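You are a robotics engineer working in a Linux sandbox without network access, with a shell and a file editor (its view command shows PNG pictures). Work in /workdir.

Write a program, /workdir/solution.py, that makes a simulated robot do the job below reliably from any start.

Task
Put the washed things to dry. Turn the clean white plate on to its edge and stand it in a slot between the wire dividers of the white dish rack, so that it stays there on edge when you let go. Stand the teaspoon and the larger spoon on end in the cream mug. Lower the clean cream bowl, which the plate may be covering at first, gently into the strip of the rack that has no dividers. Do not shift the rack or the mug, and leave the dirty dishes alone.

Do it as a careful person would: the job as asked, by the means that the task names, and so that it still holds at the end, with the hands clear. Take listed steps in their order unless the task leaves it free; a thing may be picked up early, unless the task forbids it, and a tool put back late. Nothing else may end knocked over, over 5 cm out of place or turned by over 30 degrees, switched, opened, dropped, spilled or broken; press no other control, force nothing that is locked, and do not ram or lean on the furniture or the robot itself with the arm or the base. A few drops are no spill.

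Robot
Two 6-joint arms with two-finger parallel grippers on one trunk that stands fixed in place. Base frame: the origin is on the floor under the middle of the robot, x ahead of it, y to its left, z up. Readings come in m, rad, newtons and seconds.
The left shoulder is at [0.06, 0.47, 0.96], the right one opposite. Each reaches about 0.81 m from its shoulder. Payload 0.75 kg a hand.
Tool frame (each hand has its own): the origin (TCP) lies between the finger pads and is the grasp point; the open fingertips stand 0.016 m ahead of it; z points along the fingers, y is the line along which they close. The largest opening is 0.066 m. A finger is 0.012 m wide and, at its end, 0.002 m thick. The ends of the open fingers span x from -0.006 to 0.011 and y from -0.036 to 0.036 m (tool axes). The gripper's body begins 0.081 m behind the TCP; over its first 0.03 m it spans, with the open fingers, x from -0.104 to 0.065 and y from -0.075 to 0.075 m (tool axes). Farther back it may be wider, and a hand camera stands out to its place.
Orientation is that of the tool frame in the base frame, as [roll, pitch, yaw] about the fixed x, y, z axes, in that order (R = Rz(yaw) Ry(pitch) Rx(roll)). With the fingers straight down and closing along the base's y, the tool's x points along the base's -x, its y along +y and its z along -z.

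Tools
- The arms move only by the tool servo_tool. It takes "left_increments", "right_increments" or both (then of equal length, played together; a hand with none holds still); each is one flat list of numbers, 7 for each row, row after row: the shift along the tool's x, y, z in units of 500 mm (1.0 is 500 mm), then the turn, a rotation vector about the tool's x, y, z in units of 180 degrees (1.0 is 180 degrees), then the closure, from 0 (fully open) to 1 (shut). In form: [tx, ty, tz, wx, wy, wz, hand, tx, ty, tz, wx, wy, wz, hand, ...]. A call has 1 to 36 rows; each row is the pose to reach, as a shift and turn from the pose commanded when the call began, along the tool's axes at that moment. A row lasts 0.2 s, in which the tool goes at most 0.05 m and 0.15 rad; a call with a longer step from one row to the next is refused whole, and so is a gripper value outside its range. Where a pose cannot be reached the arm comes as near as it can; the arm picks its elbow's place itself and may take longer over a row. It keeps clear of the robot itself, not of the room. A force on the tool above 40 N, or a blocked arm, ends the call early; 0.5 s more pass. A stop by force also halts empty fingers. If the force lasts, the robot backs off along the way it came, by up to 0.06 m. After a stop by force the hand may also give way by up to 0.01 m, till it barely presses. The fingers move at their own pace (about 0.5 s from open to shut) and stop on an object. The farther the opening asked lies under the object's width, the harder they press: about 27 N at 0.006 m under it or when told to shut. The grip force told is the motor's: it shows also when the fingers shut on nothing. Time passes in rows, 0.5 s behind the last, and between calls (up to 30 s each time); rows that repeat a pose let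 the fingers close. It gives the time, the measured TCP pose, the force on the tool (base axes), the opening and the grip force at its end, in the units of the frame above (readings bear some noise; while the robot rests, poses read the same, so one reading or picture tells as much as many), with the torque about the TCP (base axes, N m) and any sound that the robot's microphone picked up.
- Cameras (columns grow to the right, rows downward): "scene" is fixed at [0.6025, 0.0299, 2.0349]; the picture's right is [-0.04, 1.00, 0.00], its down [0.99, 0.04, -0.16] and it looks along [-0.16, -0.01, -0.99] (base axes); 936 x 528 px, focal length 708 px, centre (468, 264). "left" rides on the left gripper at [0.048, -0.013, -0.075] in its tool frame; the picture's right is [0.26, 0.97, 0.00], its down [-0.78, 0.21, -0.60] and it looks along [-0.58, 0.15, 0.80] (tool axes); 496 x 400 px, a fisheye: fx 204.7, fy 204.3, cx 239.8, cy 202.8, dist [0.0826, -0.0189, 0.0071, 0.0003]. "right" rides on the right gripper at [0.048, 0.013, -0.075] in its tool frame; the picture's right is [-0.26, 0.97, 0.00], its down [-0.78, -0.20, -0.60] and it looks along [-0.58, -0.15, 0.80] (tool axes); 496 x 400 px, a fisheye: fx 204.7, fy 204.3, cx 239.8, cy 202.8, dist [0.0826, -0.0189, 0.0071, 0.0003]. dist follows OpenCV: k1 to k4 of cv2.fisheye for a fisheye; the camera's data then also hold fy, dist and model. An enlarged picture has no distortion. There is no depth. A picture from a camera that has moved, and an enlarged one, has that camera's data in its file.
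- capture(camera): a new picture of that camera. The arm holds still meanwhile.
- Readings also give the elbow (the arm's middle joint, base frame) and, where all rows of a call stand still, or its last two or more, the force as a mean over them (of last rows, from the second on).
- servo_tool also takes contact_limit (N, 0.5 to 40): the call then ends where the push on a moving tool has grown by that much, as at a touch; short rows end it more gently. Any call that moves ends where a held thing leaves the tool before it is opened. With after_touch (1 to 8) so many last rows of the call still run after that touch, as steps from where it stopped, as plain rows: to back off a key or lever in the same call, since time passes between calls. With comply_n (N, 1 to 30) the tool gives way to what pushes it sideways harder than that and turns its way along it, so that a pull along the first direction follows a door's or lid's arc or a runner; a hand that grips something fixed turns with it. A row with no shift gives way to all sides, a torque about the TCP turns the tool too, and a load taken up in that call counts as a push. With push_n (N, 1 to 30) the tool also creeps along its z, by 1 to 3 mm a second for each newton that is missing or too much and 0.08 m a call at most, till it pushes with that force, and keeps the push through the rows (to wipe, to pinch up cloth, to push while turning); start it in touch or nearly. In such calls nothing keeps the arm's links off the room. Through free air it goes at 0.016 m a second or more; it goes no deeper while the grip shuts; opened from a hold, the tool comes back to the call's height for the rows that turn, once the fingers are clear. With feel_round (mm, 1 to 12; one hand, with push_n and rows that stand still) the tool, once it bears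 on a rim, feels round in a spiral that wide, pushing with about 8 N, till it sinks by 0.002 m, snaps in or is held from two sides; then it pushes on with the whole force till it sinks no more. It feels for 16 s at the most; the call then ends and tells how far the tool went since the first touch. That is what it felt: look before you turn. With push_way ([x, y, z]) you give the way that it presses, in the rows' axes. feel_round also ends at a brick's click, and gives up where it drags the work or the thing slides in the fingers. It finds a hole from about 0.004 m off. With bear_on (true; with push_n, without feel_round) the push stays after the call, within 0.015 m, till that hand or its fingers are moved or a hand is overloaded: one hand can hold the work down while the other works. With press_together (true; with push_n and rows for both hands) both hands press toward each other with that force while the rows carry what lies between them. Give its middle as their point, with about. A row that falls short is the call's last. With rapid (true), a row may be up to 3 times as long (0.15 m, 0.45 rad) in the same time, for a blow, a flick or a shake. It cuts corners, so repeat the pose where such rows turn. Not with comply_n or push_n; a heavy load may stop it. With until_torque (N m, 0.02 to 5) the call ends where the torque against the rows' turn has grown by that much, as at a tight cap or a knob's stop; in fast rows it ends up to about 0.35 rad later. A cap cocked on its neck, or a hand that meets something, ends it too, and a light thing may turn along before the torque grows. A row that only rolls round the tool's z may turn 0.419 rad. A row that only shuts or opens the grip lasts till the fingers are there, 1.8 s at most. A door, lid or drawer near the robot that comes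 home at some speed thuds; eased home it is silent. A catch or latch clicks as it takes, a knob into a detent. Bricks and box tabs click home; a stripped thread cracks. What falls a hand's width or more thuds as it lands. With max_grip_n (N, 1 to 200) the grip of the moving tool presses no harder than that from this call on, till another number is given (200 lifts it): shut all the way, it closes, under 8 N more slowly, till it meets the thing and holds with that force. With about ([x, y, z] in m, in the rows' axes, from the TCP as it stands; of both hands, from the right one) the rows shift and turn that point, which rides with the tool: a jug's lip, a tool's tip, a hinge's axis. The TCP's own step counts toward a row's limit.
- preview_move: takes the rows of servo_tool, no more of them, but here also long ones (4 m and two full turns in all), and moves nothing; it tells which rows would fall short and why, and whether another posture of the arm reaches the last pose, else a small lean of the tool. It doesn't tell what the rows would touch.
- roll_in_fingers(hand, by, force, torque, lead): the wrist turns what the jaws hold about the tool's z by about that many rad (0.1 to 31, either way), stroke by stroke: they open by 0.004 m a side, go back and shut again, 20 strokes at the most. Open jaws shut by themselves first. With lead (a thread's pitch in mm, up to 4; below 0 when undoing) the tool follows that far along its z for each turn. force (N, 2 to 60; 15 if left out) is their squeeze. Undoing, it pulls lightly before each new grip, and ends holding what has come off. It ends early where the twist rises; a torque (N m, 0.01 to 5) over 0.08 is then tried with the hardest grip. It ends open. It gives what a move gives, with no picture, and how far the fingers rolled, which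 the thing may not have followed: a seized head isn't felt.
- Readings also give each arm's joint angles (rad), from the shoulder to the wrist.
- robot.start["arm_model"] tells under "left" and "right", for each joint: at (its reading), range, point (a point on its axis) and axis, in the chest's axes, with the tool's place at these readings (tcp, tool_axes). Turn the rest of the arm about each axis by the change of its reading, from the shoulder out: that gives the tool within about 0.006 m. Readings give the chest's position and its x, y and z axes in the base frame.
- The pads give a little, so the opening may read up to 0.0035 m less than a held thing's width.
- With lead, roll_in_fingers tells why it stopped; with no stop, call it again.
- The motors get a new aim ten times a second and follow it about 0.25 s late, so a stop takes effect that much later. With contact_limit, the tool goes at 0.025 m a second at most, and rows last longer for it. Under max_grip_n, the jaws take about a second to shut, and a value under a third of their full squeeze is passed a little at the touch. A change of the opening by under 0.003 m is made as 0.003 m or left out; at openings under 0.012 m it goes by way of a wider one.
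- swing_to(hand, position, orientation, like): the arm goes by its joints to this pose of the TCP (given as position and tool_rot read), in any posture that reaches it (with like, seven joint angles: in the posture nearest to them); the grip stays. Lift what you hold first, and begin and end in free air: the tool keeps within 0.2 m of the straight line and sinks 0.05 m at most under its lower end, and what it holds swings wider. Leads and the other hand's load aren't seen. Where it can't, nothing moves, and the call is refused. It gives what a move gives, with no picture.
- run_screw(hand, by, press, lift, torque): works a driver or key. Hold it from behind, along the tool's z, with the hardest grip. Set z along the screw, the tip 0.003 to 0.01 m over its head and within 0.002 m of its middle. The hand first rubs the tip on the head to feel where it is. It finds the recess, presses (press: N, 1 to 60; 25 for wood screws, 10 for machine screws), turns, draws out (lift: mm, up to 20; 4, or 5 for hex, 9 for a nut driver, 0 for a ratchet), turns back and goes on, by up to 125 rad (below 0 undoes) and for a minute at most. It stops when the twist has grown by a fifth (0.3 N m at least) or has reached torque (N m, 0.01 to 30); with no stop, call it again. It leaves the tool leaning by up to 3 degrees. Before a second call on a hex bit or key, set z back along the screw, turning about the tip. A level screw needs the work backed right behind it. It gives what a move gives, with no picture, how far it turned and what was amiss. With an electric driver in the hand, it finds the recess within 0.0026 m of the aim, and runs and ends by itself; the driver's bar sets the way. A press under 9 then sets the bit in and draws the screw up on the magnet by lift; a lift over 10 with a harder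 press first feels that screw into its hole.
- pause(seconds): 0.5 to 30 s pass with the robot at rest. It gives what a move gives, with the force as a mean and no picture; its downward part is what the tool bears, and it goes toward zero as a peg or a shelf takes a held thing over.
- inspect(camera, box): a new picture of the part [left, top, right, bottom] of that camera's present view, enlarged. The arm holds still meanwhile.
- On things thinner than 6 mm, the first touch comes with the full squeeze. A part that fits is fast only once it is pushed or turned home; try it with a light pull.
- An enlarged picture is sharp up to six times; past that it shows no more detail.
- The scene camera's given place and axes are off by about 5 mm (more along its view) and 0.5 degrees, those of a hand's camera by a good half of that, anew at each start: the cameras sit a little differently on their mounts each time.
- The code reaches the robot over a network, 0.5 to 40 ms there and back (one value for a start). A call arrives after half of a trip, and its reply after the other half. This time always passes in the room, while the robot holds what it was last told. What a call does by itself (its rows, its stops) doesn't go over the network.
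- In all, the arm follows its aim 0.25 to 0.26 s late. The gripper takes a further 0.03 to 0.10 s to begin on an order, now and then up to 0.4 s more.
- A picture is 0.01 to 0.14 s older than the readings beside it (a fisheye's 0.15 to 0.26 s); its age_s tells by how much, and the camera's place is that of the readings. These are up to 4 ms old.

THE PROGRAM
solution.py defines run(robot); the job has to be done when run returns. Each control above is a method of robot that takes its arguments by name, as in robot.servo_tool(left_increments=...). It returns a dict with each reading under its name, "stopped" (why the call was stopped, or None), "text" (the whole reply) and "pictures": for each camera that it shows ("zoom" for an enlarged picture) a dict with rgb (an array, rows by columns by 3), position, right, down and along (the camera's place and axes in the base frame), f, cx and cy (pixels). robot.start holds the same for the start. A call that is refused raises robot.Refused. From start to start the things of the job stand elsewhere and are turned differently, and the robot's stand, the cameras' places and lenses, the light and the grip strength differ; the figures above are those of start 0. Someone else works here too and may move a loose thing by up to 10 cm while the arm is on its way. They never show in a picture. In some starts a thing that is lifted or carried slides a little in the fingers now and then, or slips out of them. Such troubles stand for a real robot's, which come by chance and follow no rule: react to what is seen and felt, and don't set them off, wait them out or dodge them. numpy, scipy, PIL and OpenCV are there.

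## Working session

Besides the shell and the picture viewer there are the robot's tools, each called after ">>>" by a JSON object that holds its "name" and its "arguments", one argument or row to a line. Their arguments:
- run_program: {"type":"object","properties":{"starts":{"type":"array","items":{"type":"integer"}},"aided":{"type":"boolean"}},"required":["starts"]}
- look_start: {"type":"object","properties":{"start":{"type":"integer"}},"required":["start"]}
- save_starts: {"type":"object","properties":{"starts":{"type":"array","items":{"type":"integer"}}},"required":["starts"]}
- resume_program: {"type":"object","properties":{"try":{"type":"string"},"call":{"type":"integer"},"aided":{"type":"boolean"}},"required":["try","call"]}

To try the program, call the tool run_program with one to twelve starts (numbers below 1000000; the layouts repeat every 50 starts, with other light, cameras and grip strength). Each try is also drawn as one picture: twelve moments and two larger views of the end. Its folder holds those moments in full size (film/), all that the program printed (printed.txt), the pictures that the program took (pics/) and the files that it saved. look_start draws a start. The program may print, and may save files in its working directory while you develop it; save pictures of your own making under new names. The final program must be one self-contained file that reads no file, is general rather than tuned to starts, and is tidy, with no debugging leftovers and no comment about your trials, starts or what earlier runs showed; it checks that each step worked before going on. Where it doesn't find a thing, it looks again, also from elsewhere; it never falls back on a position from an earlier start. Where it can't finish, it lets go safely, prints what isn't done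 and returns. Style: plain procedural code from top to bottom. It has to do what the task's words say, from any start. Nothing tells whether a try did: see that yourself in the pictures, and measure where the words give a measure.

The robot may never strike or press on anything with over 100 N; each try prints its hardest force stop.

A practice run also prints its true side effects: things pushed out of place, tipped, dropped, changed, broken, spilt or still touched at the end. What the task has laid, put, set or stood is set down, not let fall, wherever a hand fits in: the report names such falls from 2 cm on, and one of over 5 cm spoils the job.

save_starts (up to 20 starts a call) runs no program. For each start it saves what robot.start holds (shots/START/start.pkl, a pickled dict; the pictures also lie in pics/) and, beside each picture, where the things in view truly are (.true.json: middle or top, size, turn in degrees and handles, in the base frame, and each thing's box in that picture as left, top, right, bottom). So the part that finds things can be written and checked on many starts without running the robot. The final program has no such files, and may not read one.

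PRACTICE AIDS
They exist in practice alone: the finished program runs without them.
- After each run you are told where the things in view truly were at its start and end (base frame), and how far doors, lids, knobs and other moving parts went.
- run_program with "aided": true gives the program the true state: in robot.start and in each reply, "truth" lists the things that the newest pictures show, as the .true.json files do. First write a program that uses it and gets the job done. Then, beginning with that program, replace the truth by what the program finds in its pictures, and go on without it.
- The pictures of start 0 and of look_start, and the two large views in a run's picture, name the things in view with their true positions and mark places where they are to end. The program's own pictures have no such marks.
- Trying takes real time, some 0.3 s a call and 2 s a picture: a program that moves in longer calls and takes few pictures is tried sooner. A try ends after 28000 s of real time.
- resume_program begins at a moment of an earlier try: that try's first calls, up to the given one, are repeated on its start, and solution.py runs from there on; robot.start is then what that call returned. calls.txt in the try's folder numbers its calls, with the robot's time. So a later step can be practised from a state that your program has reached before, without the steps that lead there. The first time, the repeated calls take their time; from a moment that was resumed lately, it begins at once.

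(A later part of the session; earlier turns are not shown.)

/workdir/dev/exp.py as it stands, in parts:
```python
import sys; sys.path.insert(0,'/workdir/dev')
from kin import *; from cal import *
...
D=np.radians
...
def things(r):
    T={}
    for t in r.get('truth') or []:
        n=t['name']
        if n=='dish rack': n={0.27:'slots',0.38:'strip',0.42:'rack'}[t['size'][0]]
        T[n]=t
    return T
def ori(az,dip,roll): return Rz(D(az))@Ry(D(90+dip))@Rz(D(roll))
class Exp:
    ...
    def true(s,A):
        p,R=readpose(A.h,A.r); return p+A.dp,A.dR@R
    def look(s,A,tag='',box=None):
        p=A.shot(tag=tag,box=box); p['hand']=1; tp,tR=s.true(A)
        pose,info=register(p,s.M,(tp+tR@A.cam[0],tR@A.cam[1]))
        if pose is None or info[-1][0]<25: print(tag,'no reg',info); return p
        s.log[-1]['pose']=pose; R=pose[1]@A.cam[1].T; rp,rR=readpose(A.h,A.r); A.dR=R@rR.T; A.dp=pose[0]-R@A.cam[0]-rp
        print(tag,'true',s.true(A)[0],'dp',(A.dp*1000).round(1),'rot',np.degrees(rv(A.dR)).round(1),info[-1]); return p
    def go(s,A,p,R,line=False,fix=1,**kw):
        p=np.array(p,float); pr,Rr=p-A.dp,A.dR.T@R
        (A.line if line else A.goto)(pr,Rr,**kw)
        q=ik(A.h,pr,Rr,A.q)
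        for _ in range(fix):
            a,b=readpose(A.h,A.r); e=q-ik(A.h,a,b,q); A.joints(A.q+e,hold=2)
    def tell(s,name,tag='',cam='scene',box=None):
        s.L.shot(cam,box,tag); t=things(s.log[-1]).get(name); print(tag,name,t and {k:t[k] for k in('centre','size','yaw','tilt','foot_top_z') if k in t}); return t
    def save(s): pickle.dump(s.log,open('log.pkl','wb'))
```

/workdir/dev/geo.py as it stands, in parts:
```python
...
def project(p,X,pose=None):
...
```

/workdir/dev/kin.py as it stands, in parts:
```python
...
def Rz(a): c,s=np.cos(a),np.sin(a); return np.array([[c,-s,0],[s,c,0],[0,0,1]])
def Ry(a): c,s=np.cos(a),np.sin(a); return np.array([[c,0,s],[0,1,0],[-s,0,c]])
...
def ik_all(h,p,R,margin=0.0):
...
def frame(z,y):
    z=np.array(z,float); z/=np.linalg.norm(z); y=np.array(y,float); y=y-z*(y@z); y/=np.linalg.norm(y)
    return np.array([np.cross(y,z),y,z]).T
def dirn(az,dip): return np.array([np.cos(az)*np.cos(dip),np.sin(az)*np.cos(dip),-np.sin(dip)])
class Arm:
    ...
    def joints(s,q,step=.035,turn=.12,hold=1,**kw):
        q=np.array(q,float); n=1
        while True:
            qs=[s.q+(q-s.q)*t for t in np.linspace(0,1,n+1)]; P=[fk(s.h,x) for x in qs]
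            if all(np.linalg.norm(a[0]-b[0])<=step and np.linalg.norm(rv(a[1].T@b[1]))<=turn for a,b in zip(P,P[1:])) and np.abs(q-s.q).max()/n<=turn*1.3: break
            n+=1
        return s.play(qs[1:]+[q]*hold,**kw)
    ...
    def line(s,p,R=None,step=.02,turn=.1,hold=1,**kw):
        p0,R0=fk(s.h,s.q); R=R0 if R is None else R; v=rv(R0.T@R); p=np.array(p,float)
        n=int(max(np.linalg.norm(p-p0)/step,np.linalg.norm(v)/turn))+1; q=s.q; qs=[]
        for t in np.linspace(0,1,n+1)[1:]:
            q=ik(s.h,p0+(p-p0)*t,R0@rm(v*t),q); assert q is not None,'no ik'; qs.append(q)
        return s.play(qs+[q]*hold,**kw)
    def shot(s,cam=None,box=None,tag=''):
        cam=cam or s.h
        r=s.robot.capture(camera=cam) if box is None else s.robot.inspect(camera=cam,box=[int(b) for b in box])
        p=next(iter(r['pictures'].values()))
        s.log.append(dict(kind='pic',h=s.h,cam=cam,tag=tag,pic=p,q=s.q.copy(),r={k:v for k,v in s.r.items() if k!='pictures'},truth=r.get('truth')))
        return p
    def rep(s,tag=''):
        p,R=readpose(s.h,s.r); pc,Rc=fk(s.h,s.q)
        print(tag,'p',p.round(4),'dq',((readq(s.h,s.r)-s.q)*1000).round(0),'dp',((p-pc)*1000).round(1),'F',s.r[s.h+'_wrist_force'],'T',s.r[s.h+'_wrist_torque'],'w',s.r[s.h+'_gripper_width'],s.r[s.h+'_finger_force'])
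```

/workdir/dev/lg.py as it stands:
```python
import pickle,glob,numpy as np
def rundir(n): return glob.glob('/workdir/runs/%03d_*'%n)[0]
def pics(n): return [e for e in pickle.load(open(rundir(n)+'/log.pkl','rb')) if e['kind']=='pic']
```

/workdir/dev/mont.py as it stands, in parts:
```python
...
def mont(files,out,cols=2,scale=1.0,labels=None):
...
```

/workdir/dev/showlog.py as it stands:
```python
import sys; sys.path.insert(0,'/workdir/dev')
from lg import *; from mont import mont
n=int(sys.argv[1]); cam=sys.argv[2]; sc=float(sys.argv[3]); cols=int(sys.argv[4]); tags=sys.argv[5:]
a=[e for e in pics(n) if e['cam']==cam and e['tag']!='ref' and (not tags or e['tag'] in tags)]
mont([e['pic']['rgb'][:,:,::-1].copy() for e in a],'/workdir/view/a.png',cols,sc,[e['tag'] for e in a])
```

>>> {"name": "run_program", "arguments": {
  "starts": [0]
}}

```text
start 0: the program ran to its end; ended at 13 s after 12 calls; force stops 0; side effects: none; picture: runs/008_start0/film.png
truly, at the start (base frame, m): side plate middle [0.56, 0.38, 0.972], turned -90.0 degrees; dish rack top [0.548, 0.04, 0.924], turned -90.0 degrees; teaspoon middle [0.427, -0.264, 0.907], turned -172.0 degrees; drying mug top [0.603, -0.372, 0.907], turned -88.0 degrees; spoon middle [0.409, -0.345, 0.909], turned -180.0 degrees; cereal bowl middle [0.56, 0.38, 0.934], turned -90.0 degrees; dish rack top [0.417, 0.0, 0.924], turned -90.0 degrees; spray bottle middle [0.5, 0.655, 1.035], turned -10.0 degrees; mug middle [0.604, -0.39, 0.947], turned -88.0 degrees; dishwasher program dial middle [0.363, -0.413, 0.782], turned to 0.0 degrees (shut 0.0, open 240.0); kitchen scale tare button middle [0.399, 0.765, 0.919], slid to -0.0 (shut 0.0, open 0.002); dish cloth middle [0.49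, -0.747, 0.904], its own corners [[0.353, -0.63, 0.903], [0.367, -0.881, 0.904], [0.626, -0.867, 0.905], [0.609, -0.611, 0.903]], 100% lying open
truly, at the end (base frame, m): side plate middle [0.56, 0.38, 0.972], turned -90.0 degrees; dish rack top [0.548, 0.04, 0.924], turned -90.0 degrees; teaspoon middle [0.427, -0.264, 0.907], turned -172.0 degrees; drying mug top [0.603, -0.372, 0.907], turned -88.0 degrees; spoon middle [0.409, -0.345, 0.909], turned -180.0 degrees; dish rack top [0.417, 0.0, 0.924], turned -90.0 degrees; dish rack middle [0.5, 0.0, 0.963], turned -90.0 degrees; mug middle [0.604, -0.39, 0.947], turned -88.0 degrees; dishwasher program dial middle [0.363, -0.413, 0.782], turned to 0.0 degrees (shut 0.0, open 240.0); top drawer middle [0.587, 0.147, 0.771], slid to 0.0 (shut 0.0, open 0.475); dish cloth middle [0.49, -0.747, 0.904], its own corners [[0.353, -0.63, 0.903], [0.367, -0.881, 0.904], [0.626, -0.867, 0.905], [0.609, -0.611, 0.903]], 100% lying open
truly, parts that move: dishwasher program dial turns from 0 (shut) to 240 (open) degrees: 0 at the start, 0 to 0 on the way, 0 at the end; kitchen scale tare button slides from 0 (shut) to 2 (open) mm: -0 at the start, -0 to -0 on the way, -0 at the end; top drawer slides from 0 (shut) to 475 (open) mm: 0 at the start, 0 to 0 on the way, 0 at the end
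```

```bash
cd /workdir; python3 - <<'E'
import sys; sys.path.insert(0,'/workdir/dev')
from exp import *; from lg import *; from mont import mont
ims=[]
for e in pics(8):
    if not e['tag'].startswith('hand'): continue
    tp,tR=e['tool']; k=int(e['tag'][4]); ax=0 if k else 1
    Z,U=np.meshgrid(np.arange(-.3,.04,.0005),np.arange(-.17,.12,.0005))
    G=tp+Z[...,None]*tR[:,2]+U[...,None]*tR[:,ax]
    uv=project(e['pic'],G,e['sp']).astype(np.float32); im=cv2.remap(e['pic']['rgb'][:,:,::-1],uv[...,0],uv[...,1],cv2.INTER_CUBIC); im=(255*(im/255.)**.6).astype(np.uint8)
    for z in np.arange(-.3,.04,.05): x=int(round((z+.3)/.0005)); cv2.line(im,(x,0),(x,999),(0,0,255)); cv2.putText(im,'%.2f'%z,(x,12),0,.4,(0,0,255))
    for u in np.arange(-.15,.12,.05): y=int(round((u+.17)/.0005)); cv2.line(im,(0,y),(999,y),(0,0,255)); cv2.putText(im,'%.2f'%u,(0,y),0,.4,(0,0,255))
    ims.append(im)
mont(ims[:2],'view/a.png',2)
E
```

```text
(no output)
```

View /workdir/view/a.png

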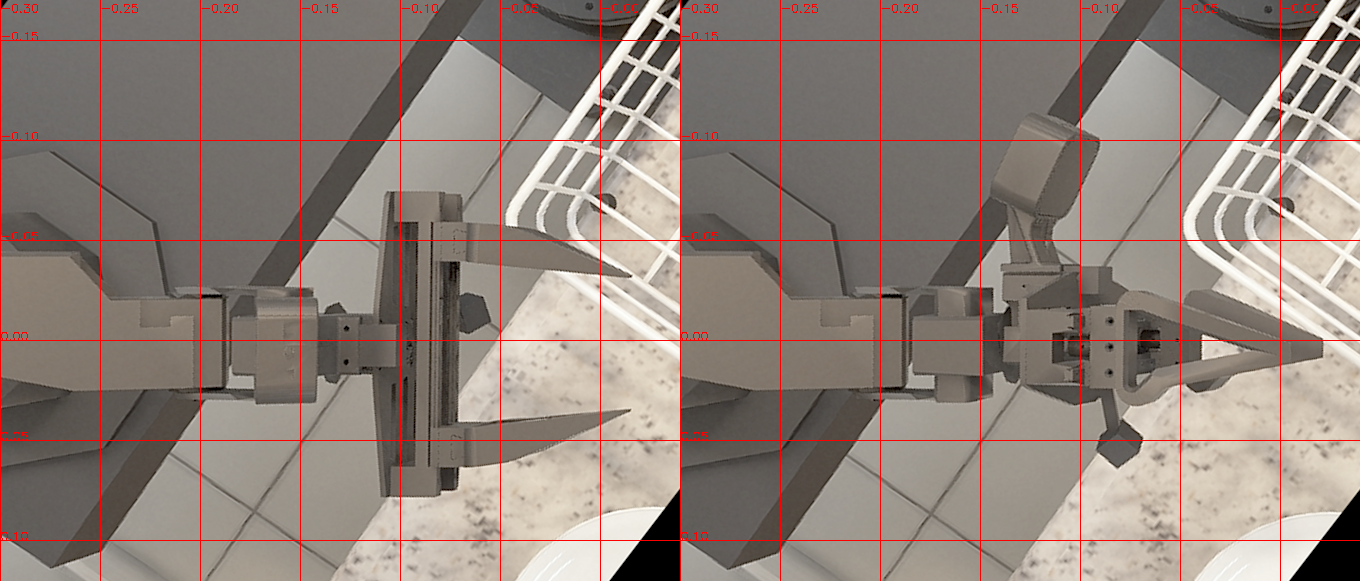

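```bash
cd /workdir
cat > solution.py <<'E'
import sys; sys.path.insert(0,'/workdir/dev')
from exp import *
sys.stdout=open('out.txt','w',buffering=1)
def run(robot):
    E=Exp(robot,0); L=E.L
    def rel(tag):
        t=E.tell('side plate',tag); p,R=E.true(L)
        if t: print('   in tool',(R.T@(t['centre']-p)).round(4))
    try:
        C=np.array(E.T['side plate']['centre']); az=-10; dip=18
        u=dirn(D(az),0); g=np.r_[C[:2],.977]-u*.094; R=ori(az,dip,-90)
        E.go(L,g-u*.05+[0,0,.12],ori(az,50,-90),fix=0); E.look(L,'a')
        E.go(L,g-R[:,2]*.03,R,grip=.4); E.look(L,'b')
        E.go(L,g,R,True); E.look(L,'d'); L.rep('at'); print('goal',g)
        L.joints(L.q,grip=1,hold=3)
        E.go(L,g+[0,0,.10],R,True,fix=0); L.rep('up'); E.look(L,'g'); rel('up2')
        E.go(L,g+[0,0,.22],ori(az,60,-90),True,fix=0); L.rep('up'); E.look(L,'h'); rel('up3')
        for tilt in(20,35,50,65):
            Rp=Ry(D(-tilt))@Rz(D(90))@ori(0,90+dip,-90)
            p=np.array([.40+.002*tilt,.36,1.22])
            print([q.round(2) for q in ik_all('left',p,Rp)])
            E.go(L,p,Rp,fix=0); L.rep('t'); E.look(L,'t%d'%tilt); rel('t%d'%tilt)
        tilt=50; Rp=Ry(D(-tilt))@Rz(D(90))@ori(0,90+dip,-90)
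        off=Ry(D(-tilt))@np.array([0,-.003,.094])
        for z in(1.14,1.10,1.07,1.05,1.03,1.015,1.008):
            p=np.array([.54,.139,z])+off
            print([q.round(2) for q in ik_all('left',p,Rp)])
            E.go(L,p,Rp,z<1.13,fix=1,step=.01 if z<1.13 else .03); L.rep('z'); L.shot(tag='z%.3f'%z); rel('z%.3f'%z)
        L.joints(L.q,grip=.75,hold=3); rel('open')
        E.go(L,p-Rp[:,2]*.06,Rp,True,fix=0); rel('away'); L.shot(tag='away')
    finally: E.save()
E
```

```text
(no output)
```

>>> {"name": "run_program", "arguments": {
  "starts": [0],
  "aided": true
}}

```text
start 0: the program ran to its end; ended at 65 s after 62 calls; force stops 0; side effects: none; picture: runs/009_start0/film.png
truly, at the start (base frame, m): side plate middle [0.56, 0.38, 0.972], turned -90.0 degrees; dish rack top [0.548, 0.04, 0.924], turned -90.0 degrees; teaspoon middle [0.427, -0.264, 0.907], turned -172.0 degrees; drying mug top [0.603, -0.372, 0.907], turned -88.0 degrees; spoon middle [0.409, -0.345, 0.909], turned -180.0 degrees; cereal bowl middle [0.56, 0.38, 0.934], turned -90.0 degrees; dish rack top [0.417, 0.0, 0.924], turned -90.0 degrees; spray bottle middle [0.5, 0.655, 1.035], turned -10.0 degrees; mug middle [0.604, -0.39, 0.947], turned -88.0 degrees; dishwasher program dial middle [0.363, -0.413, 0.782], turned to 0.0 degrees (shut 0.0, open 240.0); kitchen scale tare button middle [0.399, 0.765, 0.919], slid to -0.0 (shut 0.0, open 0.002); dish cloth middle [0.49, -0.747, 0.904], its own corners [[0.353, -0.63, 0.903], [0.367, -0.881, 0.904], [0.626, -0.867, 0.905], [0.609, -0.611, 0.903]], 100% lying open
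truly, at the end (base frame, m): side plate middle [0.493, 0.147, 1.02], turned 0.0 degrees; dish rack top [0.548, 0.04, 0.924], turned -90.0 degrees; teaspoon middle [0.427, -0.264, 0.907], turned -172.0 degrees; drying mug top [0.603, -0.372, 0.907], turned -88.0 degrees; spoon middle [0.409, -0.345, 0.909], turned -180.0 degrees; cereal bowl middle [0.56, 0.38, 0.934], turned -90.0 degrees; dish rack top [0.417, 0.0, 0.924], turned -90.0 degrees; dish rack middle [0.5, 0.0, 0.963], turned -90.0 degrees; top drawer middle [0.587, 0.147, 0.771], slid to 0.0 (shut 0.0, open 0.475); mug middle [0.604, -0.39, 0.947], turned -88.0 degrees; dishwasher program dial middle [0.363, -0.413, 0.782], turned to 0.0 degrees (shut 0.0, open 240.0); dish cloth middle [0.49, -0.747, 0.904], its own corners [[0.353, -0.63, 0.903], [0.367, -0.881, 0.904], [0.626, -0.867, 0.905], [0.609, -0.611, 0.903]], 100% lying open
truly, parts that move: dishwasher program dial turns from 0 (shut) to 240 (open) degrees: 0 at the start, 0 to 0 on the way, 0 at the end; kitchen scale tare button slides from 0 (shut) to 2 (open) mm: -0 at the start, -0 to -0 on the way, -0 at the end; kettle switch turns from 0 (shut) to 14 (open) degrees: 0 at the start, 0 to 0 on the way, 0 at the end; top drawer slides from 0 (shut) to 475 (open) mm: 0 at the start, 0 to 0 on the way, 0 at the end; spray bottle trigger turns from 0 (shut) to 20 (open) degrees: -0 at the start, -0 to -0 on the way, -0 at the end; second drawer slides from 0 (shut) to 475 (open) mm: 0 at the start, 0 to 0 on the way, 0 at the end
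```

```bash
cd /workdir; cut -c1-190 runs/009_start0/out.txt | tail -n +8; python3 dev/showlog.py 9 left 0.8 5 h t20 t35 t50 t65 z1.140 z1.100 z1.050 z1.008 away
```

```text
up p [0.4686 0.3954 1.057 ] dq [ 3. 26. 14.  5.  2. -3.] dp [ -0.1   1.3 -17.9] F [4.2, -0.3, -14.0] T [0.05, -0.03, -0.02] w 0.0041 27.0
g true [0.4677 0.3973 1.0584] dp [-0.9  1.9  1.4] rot [ 0.8 -0.8 -0.3] (112, 116, 0.12)
up2 side plate {'centre': [0.559, 0.38, 1.05], 'size': [0.2, 0.197, 0.02], 'yaw': -90.0, 'tilt': 2, 'foot_top_z': [1.035, 1.066]}
   in tool [ 0.0012 -0.0245  0.09  ]
up p [0.4663 0.3942 1.1902] dq [-2. -5. 23. -0. -6.  3.] dp [-2.  -0.3 -5.4] F [-12.7, 2.7, -16.1] T [-0.05, -0.11, -0.01] w 0.0041 26.8
h true [0.4649 0.3926 1.1912] dp [-1.4 -1.6  1. ] rot [ 0.3 -1.2 -1.4] (186, 189, 0.18)
up3 side plate {'centre': [0.53, 0.379, 1.125], 'size': [0.2, 0.197, 0.02], 'yaw': -95.0, 'tilt': 42, 'foot_top_z': [1.041, 1.209]}
   in tool [ 0.0002 -0.0246  0.0905]
[array([-0.15, -0.03,  1.12, -0.26,  1.65,  2.97]), array([-0.15, -0.03,  1.12,  2.88, -1.65, -0.17])]
t p [0.44   0.3627 1.2163] dq [-3. -2.  7. 10.  1. -7.] dp [-1.4  1.1 -2.7] F [-13.0, 2.0, -18.6] T [-0.11, -0.15, 0.09] w 0.004 26.4
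t20 true [0.4395 0.3621 1.2175] dp [-0.5 -0.6  1.2] rot [ 0.2 -1.1 -1.3] (212, 218, 0.14)
t20 side plate {'centre': [0.474, 0.361, 1.13], 'size': [0.2, 0.197, 0.02], 'yaw': -1.0, 'tilt': 87, 'foot_top_z': [1.015, 1.246]}
   in tool [ 0.0034 -0.0272  0.0899]
[array([-0.16, -0.11,  1.3 ,  2.91, -1.31, -0.07])]
t p [0.4778 0.3609 1.2045] dq [ 0. 35. -6.  5.  9. -5.] dp [  7.3   0.3 -14.3] F [16.9, -1.8, 9.5] T [0.01, 0.48, -0.08] w 0.004 26.7
t35 true [0.4767 0.3604 1.2059] dp [-1.1 -0.5  1.4] rot [ 0.6 -0.6 -1. ] (252, 257, 0.12)
t35 side plate {'centre': [0.53, 0.36, 1.129], 'size': [0.2, 0.197, 0.02], 'yaw': -1.0, 'tilt': 87, 'foot_top_z': [0.998, 1.26]}
   in tool [ 0.0042 -0.0268  0.0895]
[array([-0.16, -0.17,  1.48,  2.91, -0.94,  0.03])]
t p [0.5078 0.3582 1.2043] dq [-4. 28.  7.  0.  6.  1.] dp [  6.7  -2.3 -14.3] F [15.8, -2.8, 3.2] T [-0.2, -0.22, 0.03] w 0.0041 26.9
t50 true [0.5043 0.3587 1.2032] dp [-3.5  0.5 -1.1] rot [ 1.   0.2 -1. ] (375, 375, 0.11)
t50 side plate {'centre': [0.517, 0.369, 1.114], 'size': [0.2, 0.197, 0.02], 'yaw': -13.0, 'tilt': 79, 'foot_top_z': [1.003, 1.225]}
   in tool [-0.0575 -0.0301  0.0633]
[array([-0.16, -0.19,  1.64, -0.32,  0.56, -2.94]), array([-0.16, -0.19,  1.64,  2.82, -0.56,  0.21])]
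t p [0.5395 0.3587 1.2043] dq [ -2.  30.  -5.  27. -17. -30.] dp [  6.   -0.8 -16.8] F [16.1, -1.8, 5.5] T [0.11, 0.44, -0.1] w 0.0041 27.2
t65 true [0.5368 0.3593 1.2027] dp [-2.7  0.6 -1.6] rot [ 1.3  0.4 -0.6] (331, 333, 0.09)
t65 side plate {'centre': [0.571, 0.37, 1.12], 'size': [0.2, 0.197, 0.02], 'yaw': -12.0, 'tilt': 76, 'foot_top_z': [1.011, 1.229]}
   in tool [-0.0571 -0.0299  0.063 ]
[array([-0.8 ,  0.09,  1.25,  0.39,  0.97,  2.41]), array([-0.8 ,  0.09,  1.25, -2.76, -0.97, -0.74])]
z p [0.47   0.133  1.2017] dq [-9.  7.  6.  9.  9. -8.] dp [-1.8 -2.2 -7.8] F [-9.9, 9.2, -12.4] T [-0.17, -0.22, -0.09] w 0.0041 27.6
z1.140 side plate {'centre': [0.486, 0.141, 1.115], 'size': [0.2, 0.197, 0.02], 'yaw': -14.0, 'tilt': 80, 'foot_top_z': [1.009, 1.221]}
   in tool [-0.0529 -0.0282  0.0637]
[array([-0.8 ,  0.07,  1.42,  0.43,  0.84,  2.33]), array([-0.8 ,  0.07,  1.42, -2.71, -0.84, -0.81])]
z p [0.4712 0.1333 1.1529] dq [-5. 42. -1. 10. 10. -7.] dp [  4.   -6.  -22.6] F [12.4, -12.3, 3.8] T [0.13, 0.36, 0.07] w 0.0041 26.8
z1.100 side plate {'centre': [0.487, 0.142, 1.066], 'size': [0.2, 0.197, 0.02], 'yaw': -13.0, 'tilt': 79, 'foot_top_z': [0.959, 1.173]}
   in tool [-0.0527 -0.0279  0.0643]
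[array([-0.8 ,  0.06,  1.52,  0.47,  0.75,  2.27]), array([-0.8 ,  0.06,  1.52, -2.67, -0.75, -0.87])]
z p [0.4716 0.1359 1.1356] dq [ -0.  -1. -12.  24.  -1. -31.] dp [2.4 0.8 7.4] F [6.2, -7.4, 12.4] T [0.18, -0.02, 0.57] w 0.0049 26.8
z1.070 side plate {'centre': [0.489, 0.144, 1.049], 'size': [0.2, 0.197, 0.02], 'yaw': -8.0, 'tilt': 80, 'foot_top_z': [0.945, 1.153]}
   in tool [-0.0529 -0.0291  0.0636]
[array([-0.8 ,  0.06,  1.58,  0.51,  0.69,  2.22]), array([-0.8 ,  0.06,  1.58, -2.63, -0.69, -0.92])]
z p [0.4725 0.1382 1.1076] dq [  5.  -9.  -7.  29.  11. -38.] dp [3.  6.2 8.7] F [-1.6, 1.7, 11.3] T [0.22, 0.22, 0.65] w 0.0063 27.0
z1.050 side plate {'centre': [0.492, 0.147, 1.023], 'size': [0.2, 0.197, 0.02], 'yaw': 0.0, 'tilt': 80, 'foot_top_z': [0.924, 1.121]}
   in tool [-0.0488 -0.0292  0.065 ]
[array([-0.8 ,  0.07,  1.64,  0.55,  0.63,  2.17]), array([-0.8 ,  0.07,  1.64, -2.59, -0.63, -0.97])]
z p [0.4738 0.1393 1.1039] dq [ 10. -23. -24.  37.   6. -30.] dp [ 6.5  7.5 23.8] F [3.5, 0.5, 17.5] T [0.2, -0.12, 0.72] w 0.0065 27.3
z1.030 side plate {'centre': [0.493, 0.147, 1.02], 'size': [0.2, 0.197, 0.02], 'yaw': 0.0, 'tilt': 81, 'foot_top_z': [0.921, 1.119]}
   in tool [-0.0506 -0.0286  0.0627]
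[array([-0.8 ,  0.08,  1.68,  0.59,  0.59,  2.13]), array([-0.8 ,  0.08,  1.68, -2.55, -0.59, -1.02])]
z p [0.4729 0.1386 1.1004] dq [  8. -56. -40.  48.  -1. -37.] dp [ 6.5  5.9 49.6] F [3.4, 1.2, 29.8] T [0.01, 0.26, 0.7] w 0.0063 27.6
z1.015 side plate {'centre': [0.493, 0.147, 1.02], 'size': [0.2, 0.197, 0.02], 'yaw': 0.0, 'tilt': 81, 'foot_top_z': [0.921, 1.118]}
   in tool [-0.0484 -0.03    0.0596]
[array([-0.8 ,  0.08,  1.7 ,  0.61,  0.57,  2.1 ]), array([-0.8 ,  0.08,  1.7 , -2.53, -0.57, -1.04])]
z p [0.4707 0.1387 1.0905] dq [  9. -65. -29.  32.  -8. -37.] dp [ 3.9  5.1 50.3] F [-2.7, 2.2, 32.5] T [0.26, 0.52, 1.16] w 0.005 27.4
z1.008 side plate {'centre': [0.493, 0.148, 1.02], 'size': [0.2, 0.197, 0.02], 'yaw': -1.0, 'tilt': 81, 'foot_top_z': [0.921, 1.119]}
   in tool [-0.0384 -0.0297  0.0556]
open side plate {'centre': [0.494, 0.147, 1.02], 'size': [0.2, 0.197, 0.02], 'yaw': 0.0, 'tilt': 81, 'foot_top_z': [0.921, 1.118]}
   in tool [-0.0037 -0.0198  0.0346]
away side plate {'centre': [0.493, 0.147, 1.02], 'size': [0.2, 0.197, 0.02], 'yaw': 0.0, 'tilt': 81, 'foot_top_z': [0.921, 1.118]}
   in tool [-0.0129 -0.0248  0.0949]
```

View /workdir/view/a.png

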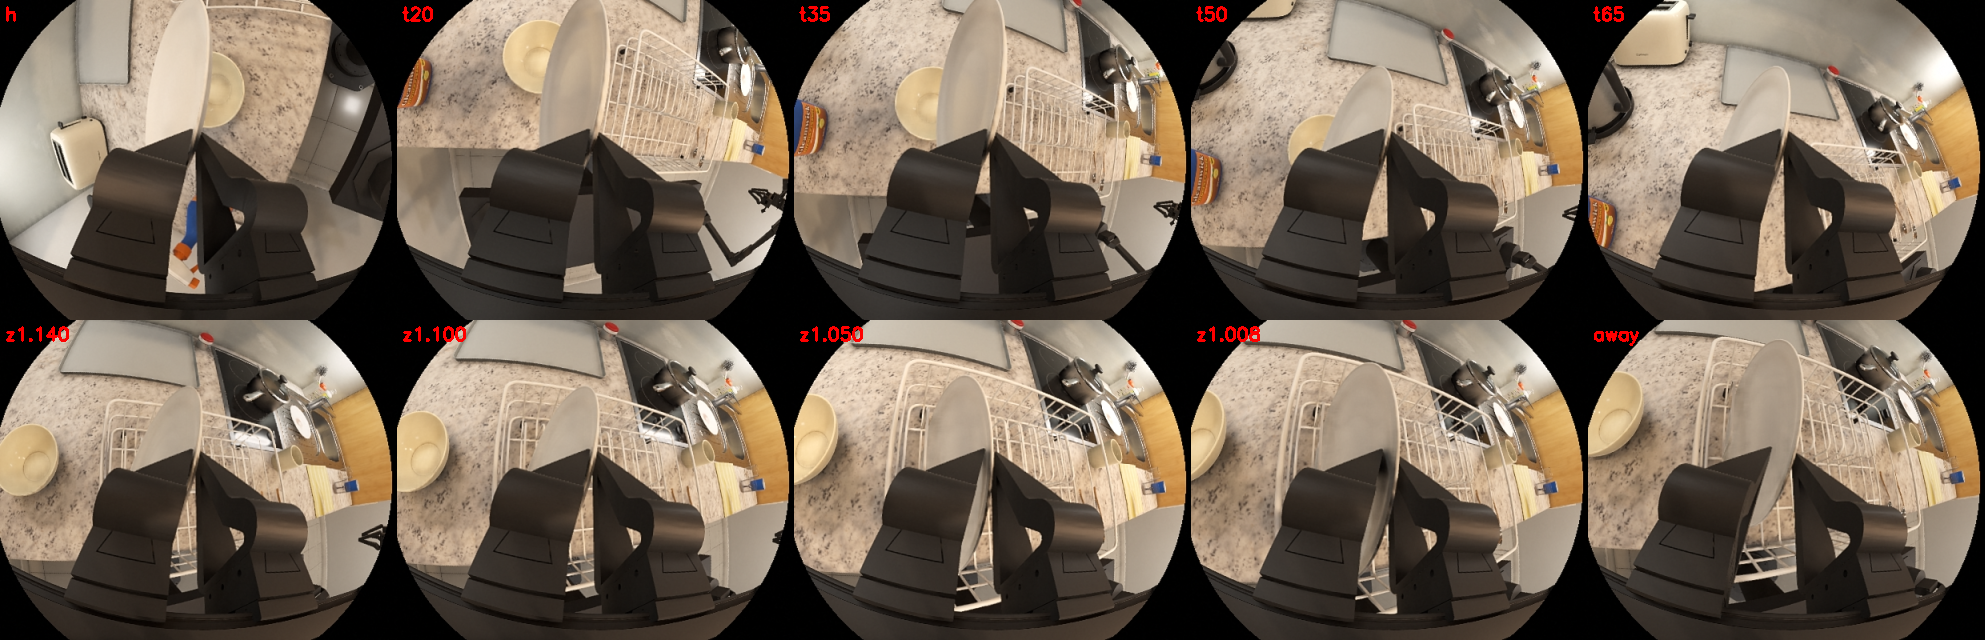

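```bash
cd /workdir
cat > solution.py <<'E'
import sys; sys.path.insert(0,'/workdir/dev')
from exp import *
sys.stdout=open('out.txt','w',buffering=1)
def run(robot):
    E=Exp(robot,0); R=E.R
    def rel(n,tag):
        t=E.tell(n,tag,box=[60,150,400,450]); p,Q=E.true(R); print('   mug',things(E.log[-1]).get('mug',{}).get('centre'))
        if t: print('   in tool',(Q.T@(t['centre']-p)).round(4))
    try:
        R.shot('scene',[190,185,340,320],'spoons'); E.log[-1]['pose']=E.sp
        E.go(R,[.40,-.43,.945],ori(80,35,175),fix=0,hold=3); E.look(R,'side'); R.shot(box=[100,40,380,320],tag='sidez'); E.log[-1]['pose']=E.log[-2].get('pose')
        E.go(R,[.42,-.40,1.05],ori(0,90,0),fix=0)
        mug=np.array([.603,-.372,.907])
        for n,ln,back,tilt,lean in(('teaspoon',.14,.025,10,15),('spoon',.189,.025,30,0)):
            t=E.T[n]; d=dirn(D(t['yaw']),0); g=np.r_[t['centre'][:2],.9]-d*(ln/2-back)
            z=d*np.sin(D(tilt))+np.array([0,0,-1])*np.cos(D(tilt)); Q=frame(z,np.cross(z,d))
            tip=np.array([.003,0,.016]); p=g+[0,0,.004]-Q@tip
            print([q.round(2) for q in ik_all('right',p,Q)])
            E.go(R,p+[0,0,.06],Q,grip=.6,fix=0); E.look(R,n+'a'); E.go(R,p+[0,0,.02],Q,True); E.look(R,n+'b'); E.go(R,p,Q,True,step=.008); E.look(R,n+'c'); R.rep('at'); print('goal',p)
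            rel(n,'open'); R.joints(R.q,grip=1,hold=3); R.rep('shut'); rel(n,'shut')
            E.go(R,p+[0,0,.05],Q,True,fix=0); E.look(R,n+'d'); rel(n,'up')
            E.go(R,p+[-.03,-.05,.2],Q,True,fix=0)
            S=frame(d,np.cross(z,d)); tipS=Q.T@(g+d*(ln-back)+[0,0,.008]-p)
            az=15; W=frame(dirn(D(az),D(90+lean)),Rz(D(az))@[0,-1,0]); Q2=W@S.T@Q
            if (Q2[:,2]@dirn(D(az),0))<0: W=W@Rz(np.pi); Q2=W@S.T@Q
            end=mug+[0,0,.003]+(Rz(D(az))@[-.0,0,0] if lean else Rz(D(az))@[-.012,0,0])
            p2=end-Q2@tipS; print([q.round(2) for q in ik_all('right',p2,Q2)])
            E.go(R,p2+[-.05,0,.14],Q2,fix=0); E.go(R,p2-W[:,2]*.11,Q2,True); E.look(R,n+'e'); rel(n,'over')
            E.go(R,p2-W[:,2]*.05,Q2,True,step=.01);rel(n,'half'); E.go(R,p2,Q2,True,step=.01); E.look(R,n+'f'); rel(n,'in'); R.rep('in')
            R.joints(R.q,grip=.65,hold=3); rel(n,'open')
            E.go(R,p2-Q2[:,2]*.06+[0,0,.02],Q2,True,fix=0); rel(n,'away'); R.shot(tag=n+'g')
            E.go(R,[.42,-.42,1.15],Q2,True,fix=0); E.go(R,[.42,-.42,1.12],ori(0,90,0),fix=0)
    finally: E.save()
E
```

```text
(no output)
```

>>> {"name": "run_program", "arguments": {
  "starts": [0],
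  "aided": true
}}

```text
start 0: the program crashed; ended at 59 s after 53 calls; force stops 2, the hardest at 40 N; side effects: none; picture: runs/010_start0/film.png
truly, at the start (base frame, m): side plate middle [0.56, 0.38, 0.972], turned -90.0 degrees; dish rack top [0.548, 0.04, 0.924], turned -90.0 degrees; teaspoon middle [0.427, -0.264, 0.907], turned -172.0 degrees; drying mug top [0.603, -0.372, 0.907], turned -88.0 degrees; spoon middle [0.409, -0.345, 0.909], turned -180.0 degrees; cereal bowl middle [0.56, 0.38, 0.934], turned -90.0 degrees; dish rack top [0.417, 0.0, 0.924], turned -90.0 degrees; spray bottle middle [0.5, 0.655, 1.035], turned -10.0 degrees; mug middle [0.604, -0.39, 0.947], turned -88.0 degrees; dishwasher program dial middle [0.363, -0.413, 0.782], turned to 0.0 degrees (shut 0.0, open 240.0); kitchen scale tare button middle [0.399, 0.765, 0.919], slid to -0.0 (shut 0.0, open 0.002); dish cloth middle [0.49, -0.747, 0.904], its own corners [[0.353, -0.63, 0.903], [0.367, -0.881, 0.904], [0.626, -0.867, 0.905], [0.609, -0.611, 0.903]], 100% lying open
truly, at the end (base frame, m): side plate middle [0.56, 0.38, 0.972], turned -90.0 degrees; dish rack top [0.548, 0.04, 0.924], turned -90.0 degrees; teaspoon middle [0.427, -0.264, 0.907], turned -172.0 degrees; drying mug top [0.595, -0.374, 0.907], turned -88.0 degrees; spoon middle [0.409, -0.345, 0.909], turned -180.0 degrees; cereal bowl middle [0.56, 0.38, 0.934], turned -90.0 degrees; dish rack top [0.417, 0.0, 0.924], turned -90.0 degrees; mug middle [0.596, -0.392, 0.947], turned -88.0 degrees; front ring knob middle [0.713, -0.359, 0.913], turned to 0.0 degrees (shut 0.0, open 270.0); back ring knob middle [0.713, -0.239, 0.913], turned to 0.0 degrees (shut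 0.0, open 270.0); spray bottle middle [0.5, 0.655, 1.035], turned -10.0 degrees; dish rack middle [0.5, 0.0, 0.963], turned -90.0 degrees; kitchen scale tare button middle [0.399, 0.765, 0.919], slid to -0.0 (shut 0.0, open 0.002); saucepan middle [0.865, -0.299, 0.953], turned 125.0 degrees; dish cloth middle [0.49, -0.747, 0.904], its own corners [[0.353, -0.63, 0.903], [0.367, -0.881, 0.904], [0.626, -0.867, 0.905], [0.609, -0.611, 0.903]], 100% lying open
truly, parts that move: dishwasher program dial turns from 0 (shut) to 240 (open) degrees: 0 at the start, 0 to 0 on the way, 0 at the end; kitchen scale tare button slides from 0 (shut) to 2 (open) mm: -0 at the start, -0 to -0 on the way, -0 at the end; front ring knob turns from 0 (shut) to 270 (open) degrees: 0 at the start, 0 to 0 on the way, 0 at the end; back ring knob turns from 0 (shut) to 270 (open) degrees: 0 at the start, 0 to 0 on the way, 0 at the end; top drawer slides from 0 (shut) to 475 (open) mm: 0 at the start, 0 to 0 on the way, 0 at the end; cooker hood low fan button slides from 0 (shut) to 2 (open) mm: -0 at the start, -0 to -0 on the way, -0 at the end
Traceback (most recent call last):
  File "solution.py", line 22, in run
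    E.go(R,p+[-.03,-.05,.2],Q,True,fix=0)
    ~~~~^^^^^^^^^^^^^^^^^^^^^^^^^^^^^^^^^
  File "/workdir/dev/exp.py", line 61, in go
    (A.line if line else A.goto)(pr,Rr,**kw)
    ~~~~~~~~~~~~~~~~~~~~~~~~~~~~^^^^^^^^^^^^
  File "/workdir/dev/kin.py", line 67, in line
    q=ik(s.h,p0+(p-p0)*t,R0@rm(v*t),q); assert q is not None,'no ik'; qs.append(q)
                                               ^^^^^^^^^^^^^
AssertionError: no ik
```

```bash
cd /workdir; cut -c1-150 runs/010_start0/out.txt | tail -n +3 | sed "s/'size': \[[^]]*\], //"; python3 dev/showlog.py 10 right 0.8 5
```

```text
side true [ 0.4052 -0.4384  0.9502] dp [ 3.8 -8.4  0.9] rot [-0.  -1.7 -4.2] (217, 236, 0.19)
[array([0.45, 0.56, 1.24, 0.05, 1.51, 0.3 ])]
teaspoona true [ 0.473  -0.2509  0.9788] dp [-2.7  4.6 -0.1] rot [ 3.7 -1.7 -1.2] (241, 274, 0.2)
STOPPED stopped in row 3 (right hand): the force on the tool passed its limit at 40 N (the readings are from after the stop); the commanded pose is no
teaspoonb true [ 0.48   -0.2538  0.9549] dp [-2.1  4.8  0.1] rot [ 3.5 -1.5 -1.1] (182, 204, 0.17)
STOPPED stopped in row 3 (right hand): the force on the tool passed its limit at 40 N (the readings are from after the stop); the commanded pose is no
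teaspoonc true [ 0.4841 -0.2506  0.9525] dp [-1.9  4.8  0.7] rot [ 3.5 -1.7 -1.2] (156, 173, 0.18)
at p [ 0.486  -0.2554  0.9518] dq [  -1. -102.  -67.   26.    5.  -51.] dp [16.  12.9 64.8] F [-5.6, -2.3, -2.5] T [0.21, -0.5, 0.03] w 0.0259 0.0
goal [ 0.4772 -0.2569  0.9192]
open teaspoon {'centre': [0.427, -0.264, 0.907], 'yaw': -172.0, 'tilt': 0, 'foot_top_z': [0.9, 0.914]}
   mug [0.604, -0.39, 0.947]
   in tool [ 0.0541 -0.007   0.0503]
shut p [ 0.4858 -0.2559  0.952 ] dq [  -1. -102.  -67.   25.    8.  -51.] dp [15.8 12.4 65. ] F [-0.7, -0.6, -0.2] T [-0.03, 0.17, 0.02] w 0.0 21.6
shut teaspoon {'centre': [0.427, -0.264, 0.907], 'yaw': -172.0, 'tilt': 0, 'foot_top_z': [0.9, 0.914]}
   mug [0.604, -0.39, 0.947]
   in tool [ 0.0538 -0.0064  0.0506]
teaspoond true [ 0.4817 -0.2497  1.0208] dp [-1.5  4.3  0.8] rot [ 3.5 -1.4 -0.9] (264, 314, 0.22)
up teaspoon {'centre': [0.427, -0.264, 0.907], 'yaw': -172.0, 'tilt': 0, 'foot_top_z': [0.9, 0.914]}
   mug [0.604, -0.39, 0.947]
   in tool [ 0.0498 -0.0114  0.1164]
[array([ 0.14,  0.21,  1.8 ,  1.57,  0.11, -1.62]), array([ 0.14,  0.21,  1.8 , -1.58, -0.11,  1.53])]
teaspoone no reg []
over teaspoon {'centre': [0.427, -0.264, 0.907], 'yaw': -172.0, 'tilt': 0, 'foot_top_z': [0.9, 0.914]}
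   mug [0.604, -0.39, 0.947]
   in tool [ 0.2985  0.1509 -0.0873]
half teaspoon {'centre': [0.427, -0.264, 0.907], 'yaw': -172.0, 'tilt': 0, 'foot_top_z': [0.9, 0.914]}
   mug [0.604, -0.39, 0.947]
   in tool [ 0.249   0.1502 -0.0931]
teaspoonf no reg [(8, 18, 1.1), (23, 31, 0.44), (11, 16, 0.21)]
in teaspoon {'centre': [0.427, -0.264, 0.907], 'yaw': -172.0, 'tilt': 0, 'foot_top_z': [0.9, 0.914]}
   mug [0.604, -0.39, 0.947]
   in tool [ 0.2     0.1471 -0.1012]
in p [ 0.6241 -0.3639  1.0627] dq [ -23.  -92.  -64.  865.   88. -813.] dp [ 7.7  8.2 84.8] F [1.8, -1.9, 2.6] T [0.1, 0.09, 0.38] w 0.0 21.1
open teaspoon {'centre': [0.427, -0.264, 0.907], 'yaw': -172.0, 'tilt': 0, 'foot_top_z': [0.9, 0.914]}
   mug [0.604, -0.39, 0.947]
   in tool [ 0.1983  0.1475 -0.1006]
away teaspoon {'centre': [0.427, -0.264, 0.907], 'yaw': -172.0, 'tilt': 0, 'foot_top_z': [0.9, 0.914]}
   mug [0.604, -0.39, 0.947]
   in tool [ 0.2552  0.1413 -0.0316]
[array([0.23, 0.75, 0.99, 0.12, 1.91, 0.24])]
spoona true [ 0.4962 -0.3454  1.0356] dp [-1.6  2.2 -2. ] rot [ 3.1 -2.2 -0.7] (268, 300, 0.21)
spoonb true [ 0.4964 -0.3405  0.9562] dp [-1.9  3.  -3. ] rot [ 3.1 -2.1 -1.1] (269, 288, 0.21)
spoonc true [ 0.4981 -0.3416  0.9499] dp [-1.3  3.6 -2.5] rot [ 3.2 -2.1 -1.2] (236, 251, 0.17)
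at p [ 0.4994 -0.3452  0.9524] dq [   4.  -95. -154.   40.   30.  -80.] dp [29.9 16.5 75. ] F [29.8, 7.1, 22.4] T [-0.04, -1.54, 0.45] w 0.0259 0.0
goal [ 0.4891 -0.345   0.9164]
open spoon {'centre': [0.409, -0.345, 0.909], 'yaw': -180.0, 'tilt': 0, 'foot_top_z': [0.9, 0.918]}
   mug [0.598, -0.391, 0.947]
   in tool [ 0.0653 -0.0019  0.0732]
shut p [ 0.4993 -0.3453  0.9523] dq [   6.  -95. -154.   38.   30.  -79.] dp [29.8 16.4 74.9] F [17.5, 3.8, 18.8] T [0.03, -1.83, 0.45] w 0.0 21.5
shut spoon {'centre': [0.409, -0.345, 0.909], 'yaw': -180.0, 'tilt': 0, 'foot_top_z': [0.9, 0.918]}
   mug [0.598, -0.391, 0.947]
   in tool [ 0.0652 -0.0019  0.073 ]
spoond true [ 0.4987 -0.3413  1.0129] dp [-1.6  2.1 -2.1] rot [ 3.1 -2.1 -0.8] (292, 320, 0.21)
up spoon {'centre': [0.409, -0.345, 0.909], 'yaw': -180.0, 'tilt': 0, 'foot_top_z': [0.9, 0.918]}
   mug [0.596, -0.392, 0.947]
   in tool [ 0.041  -0.009   0.1307]
```

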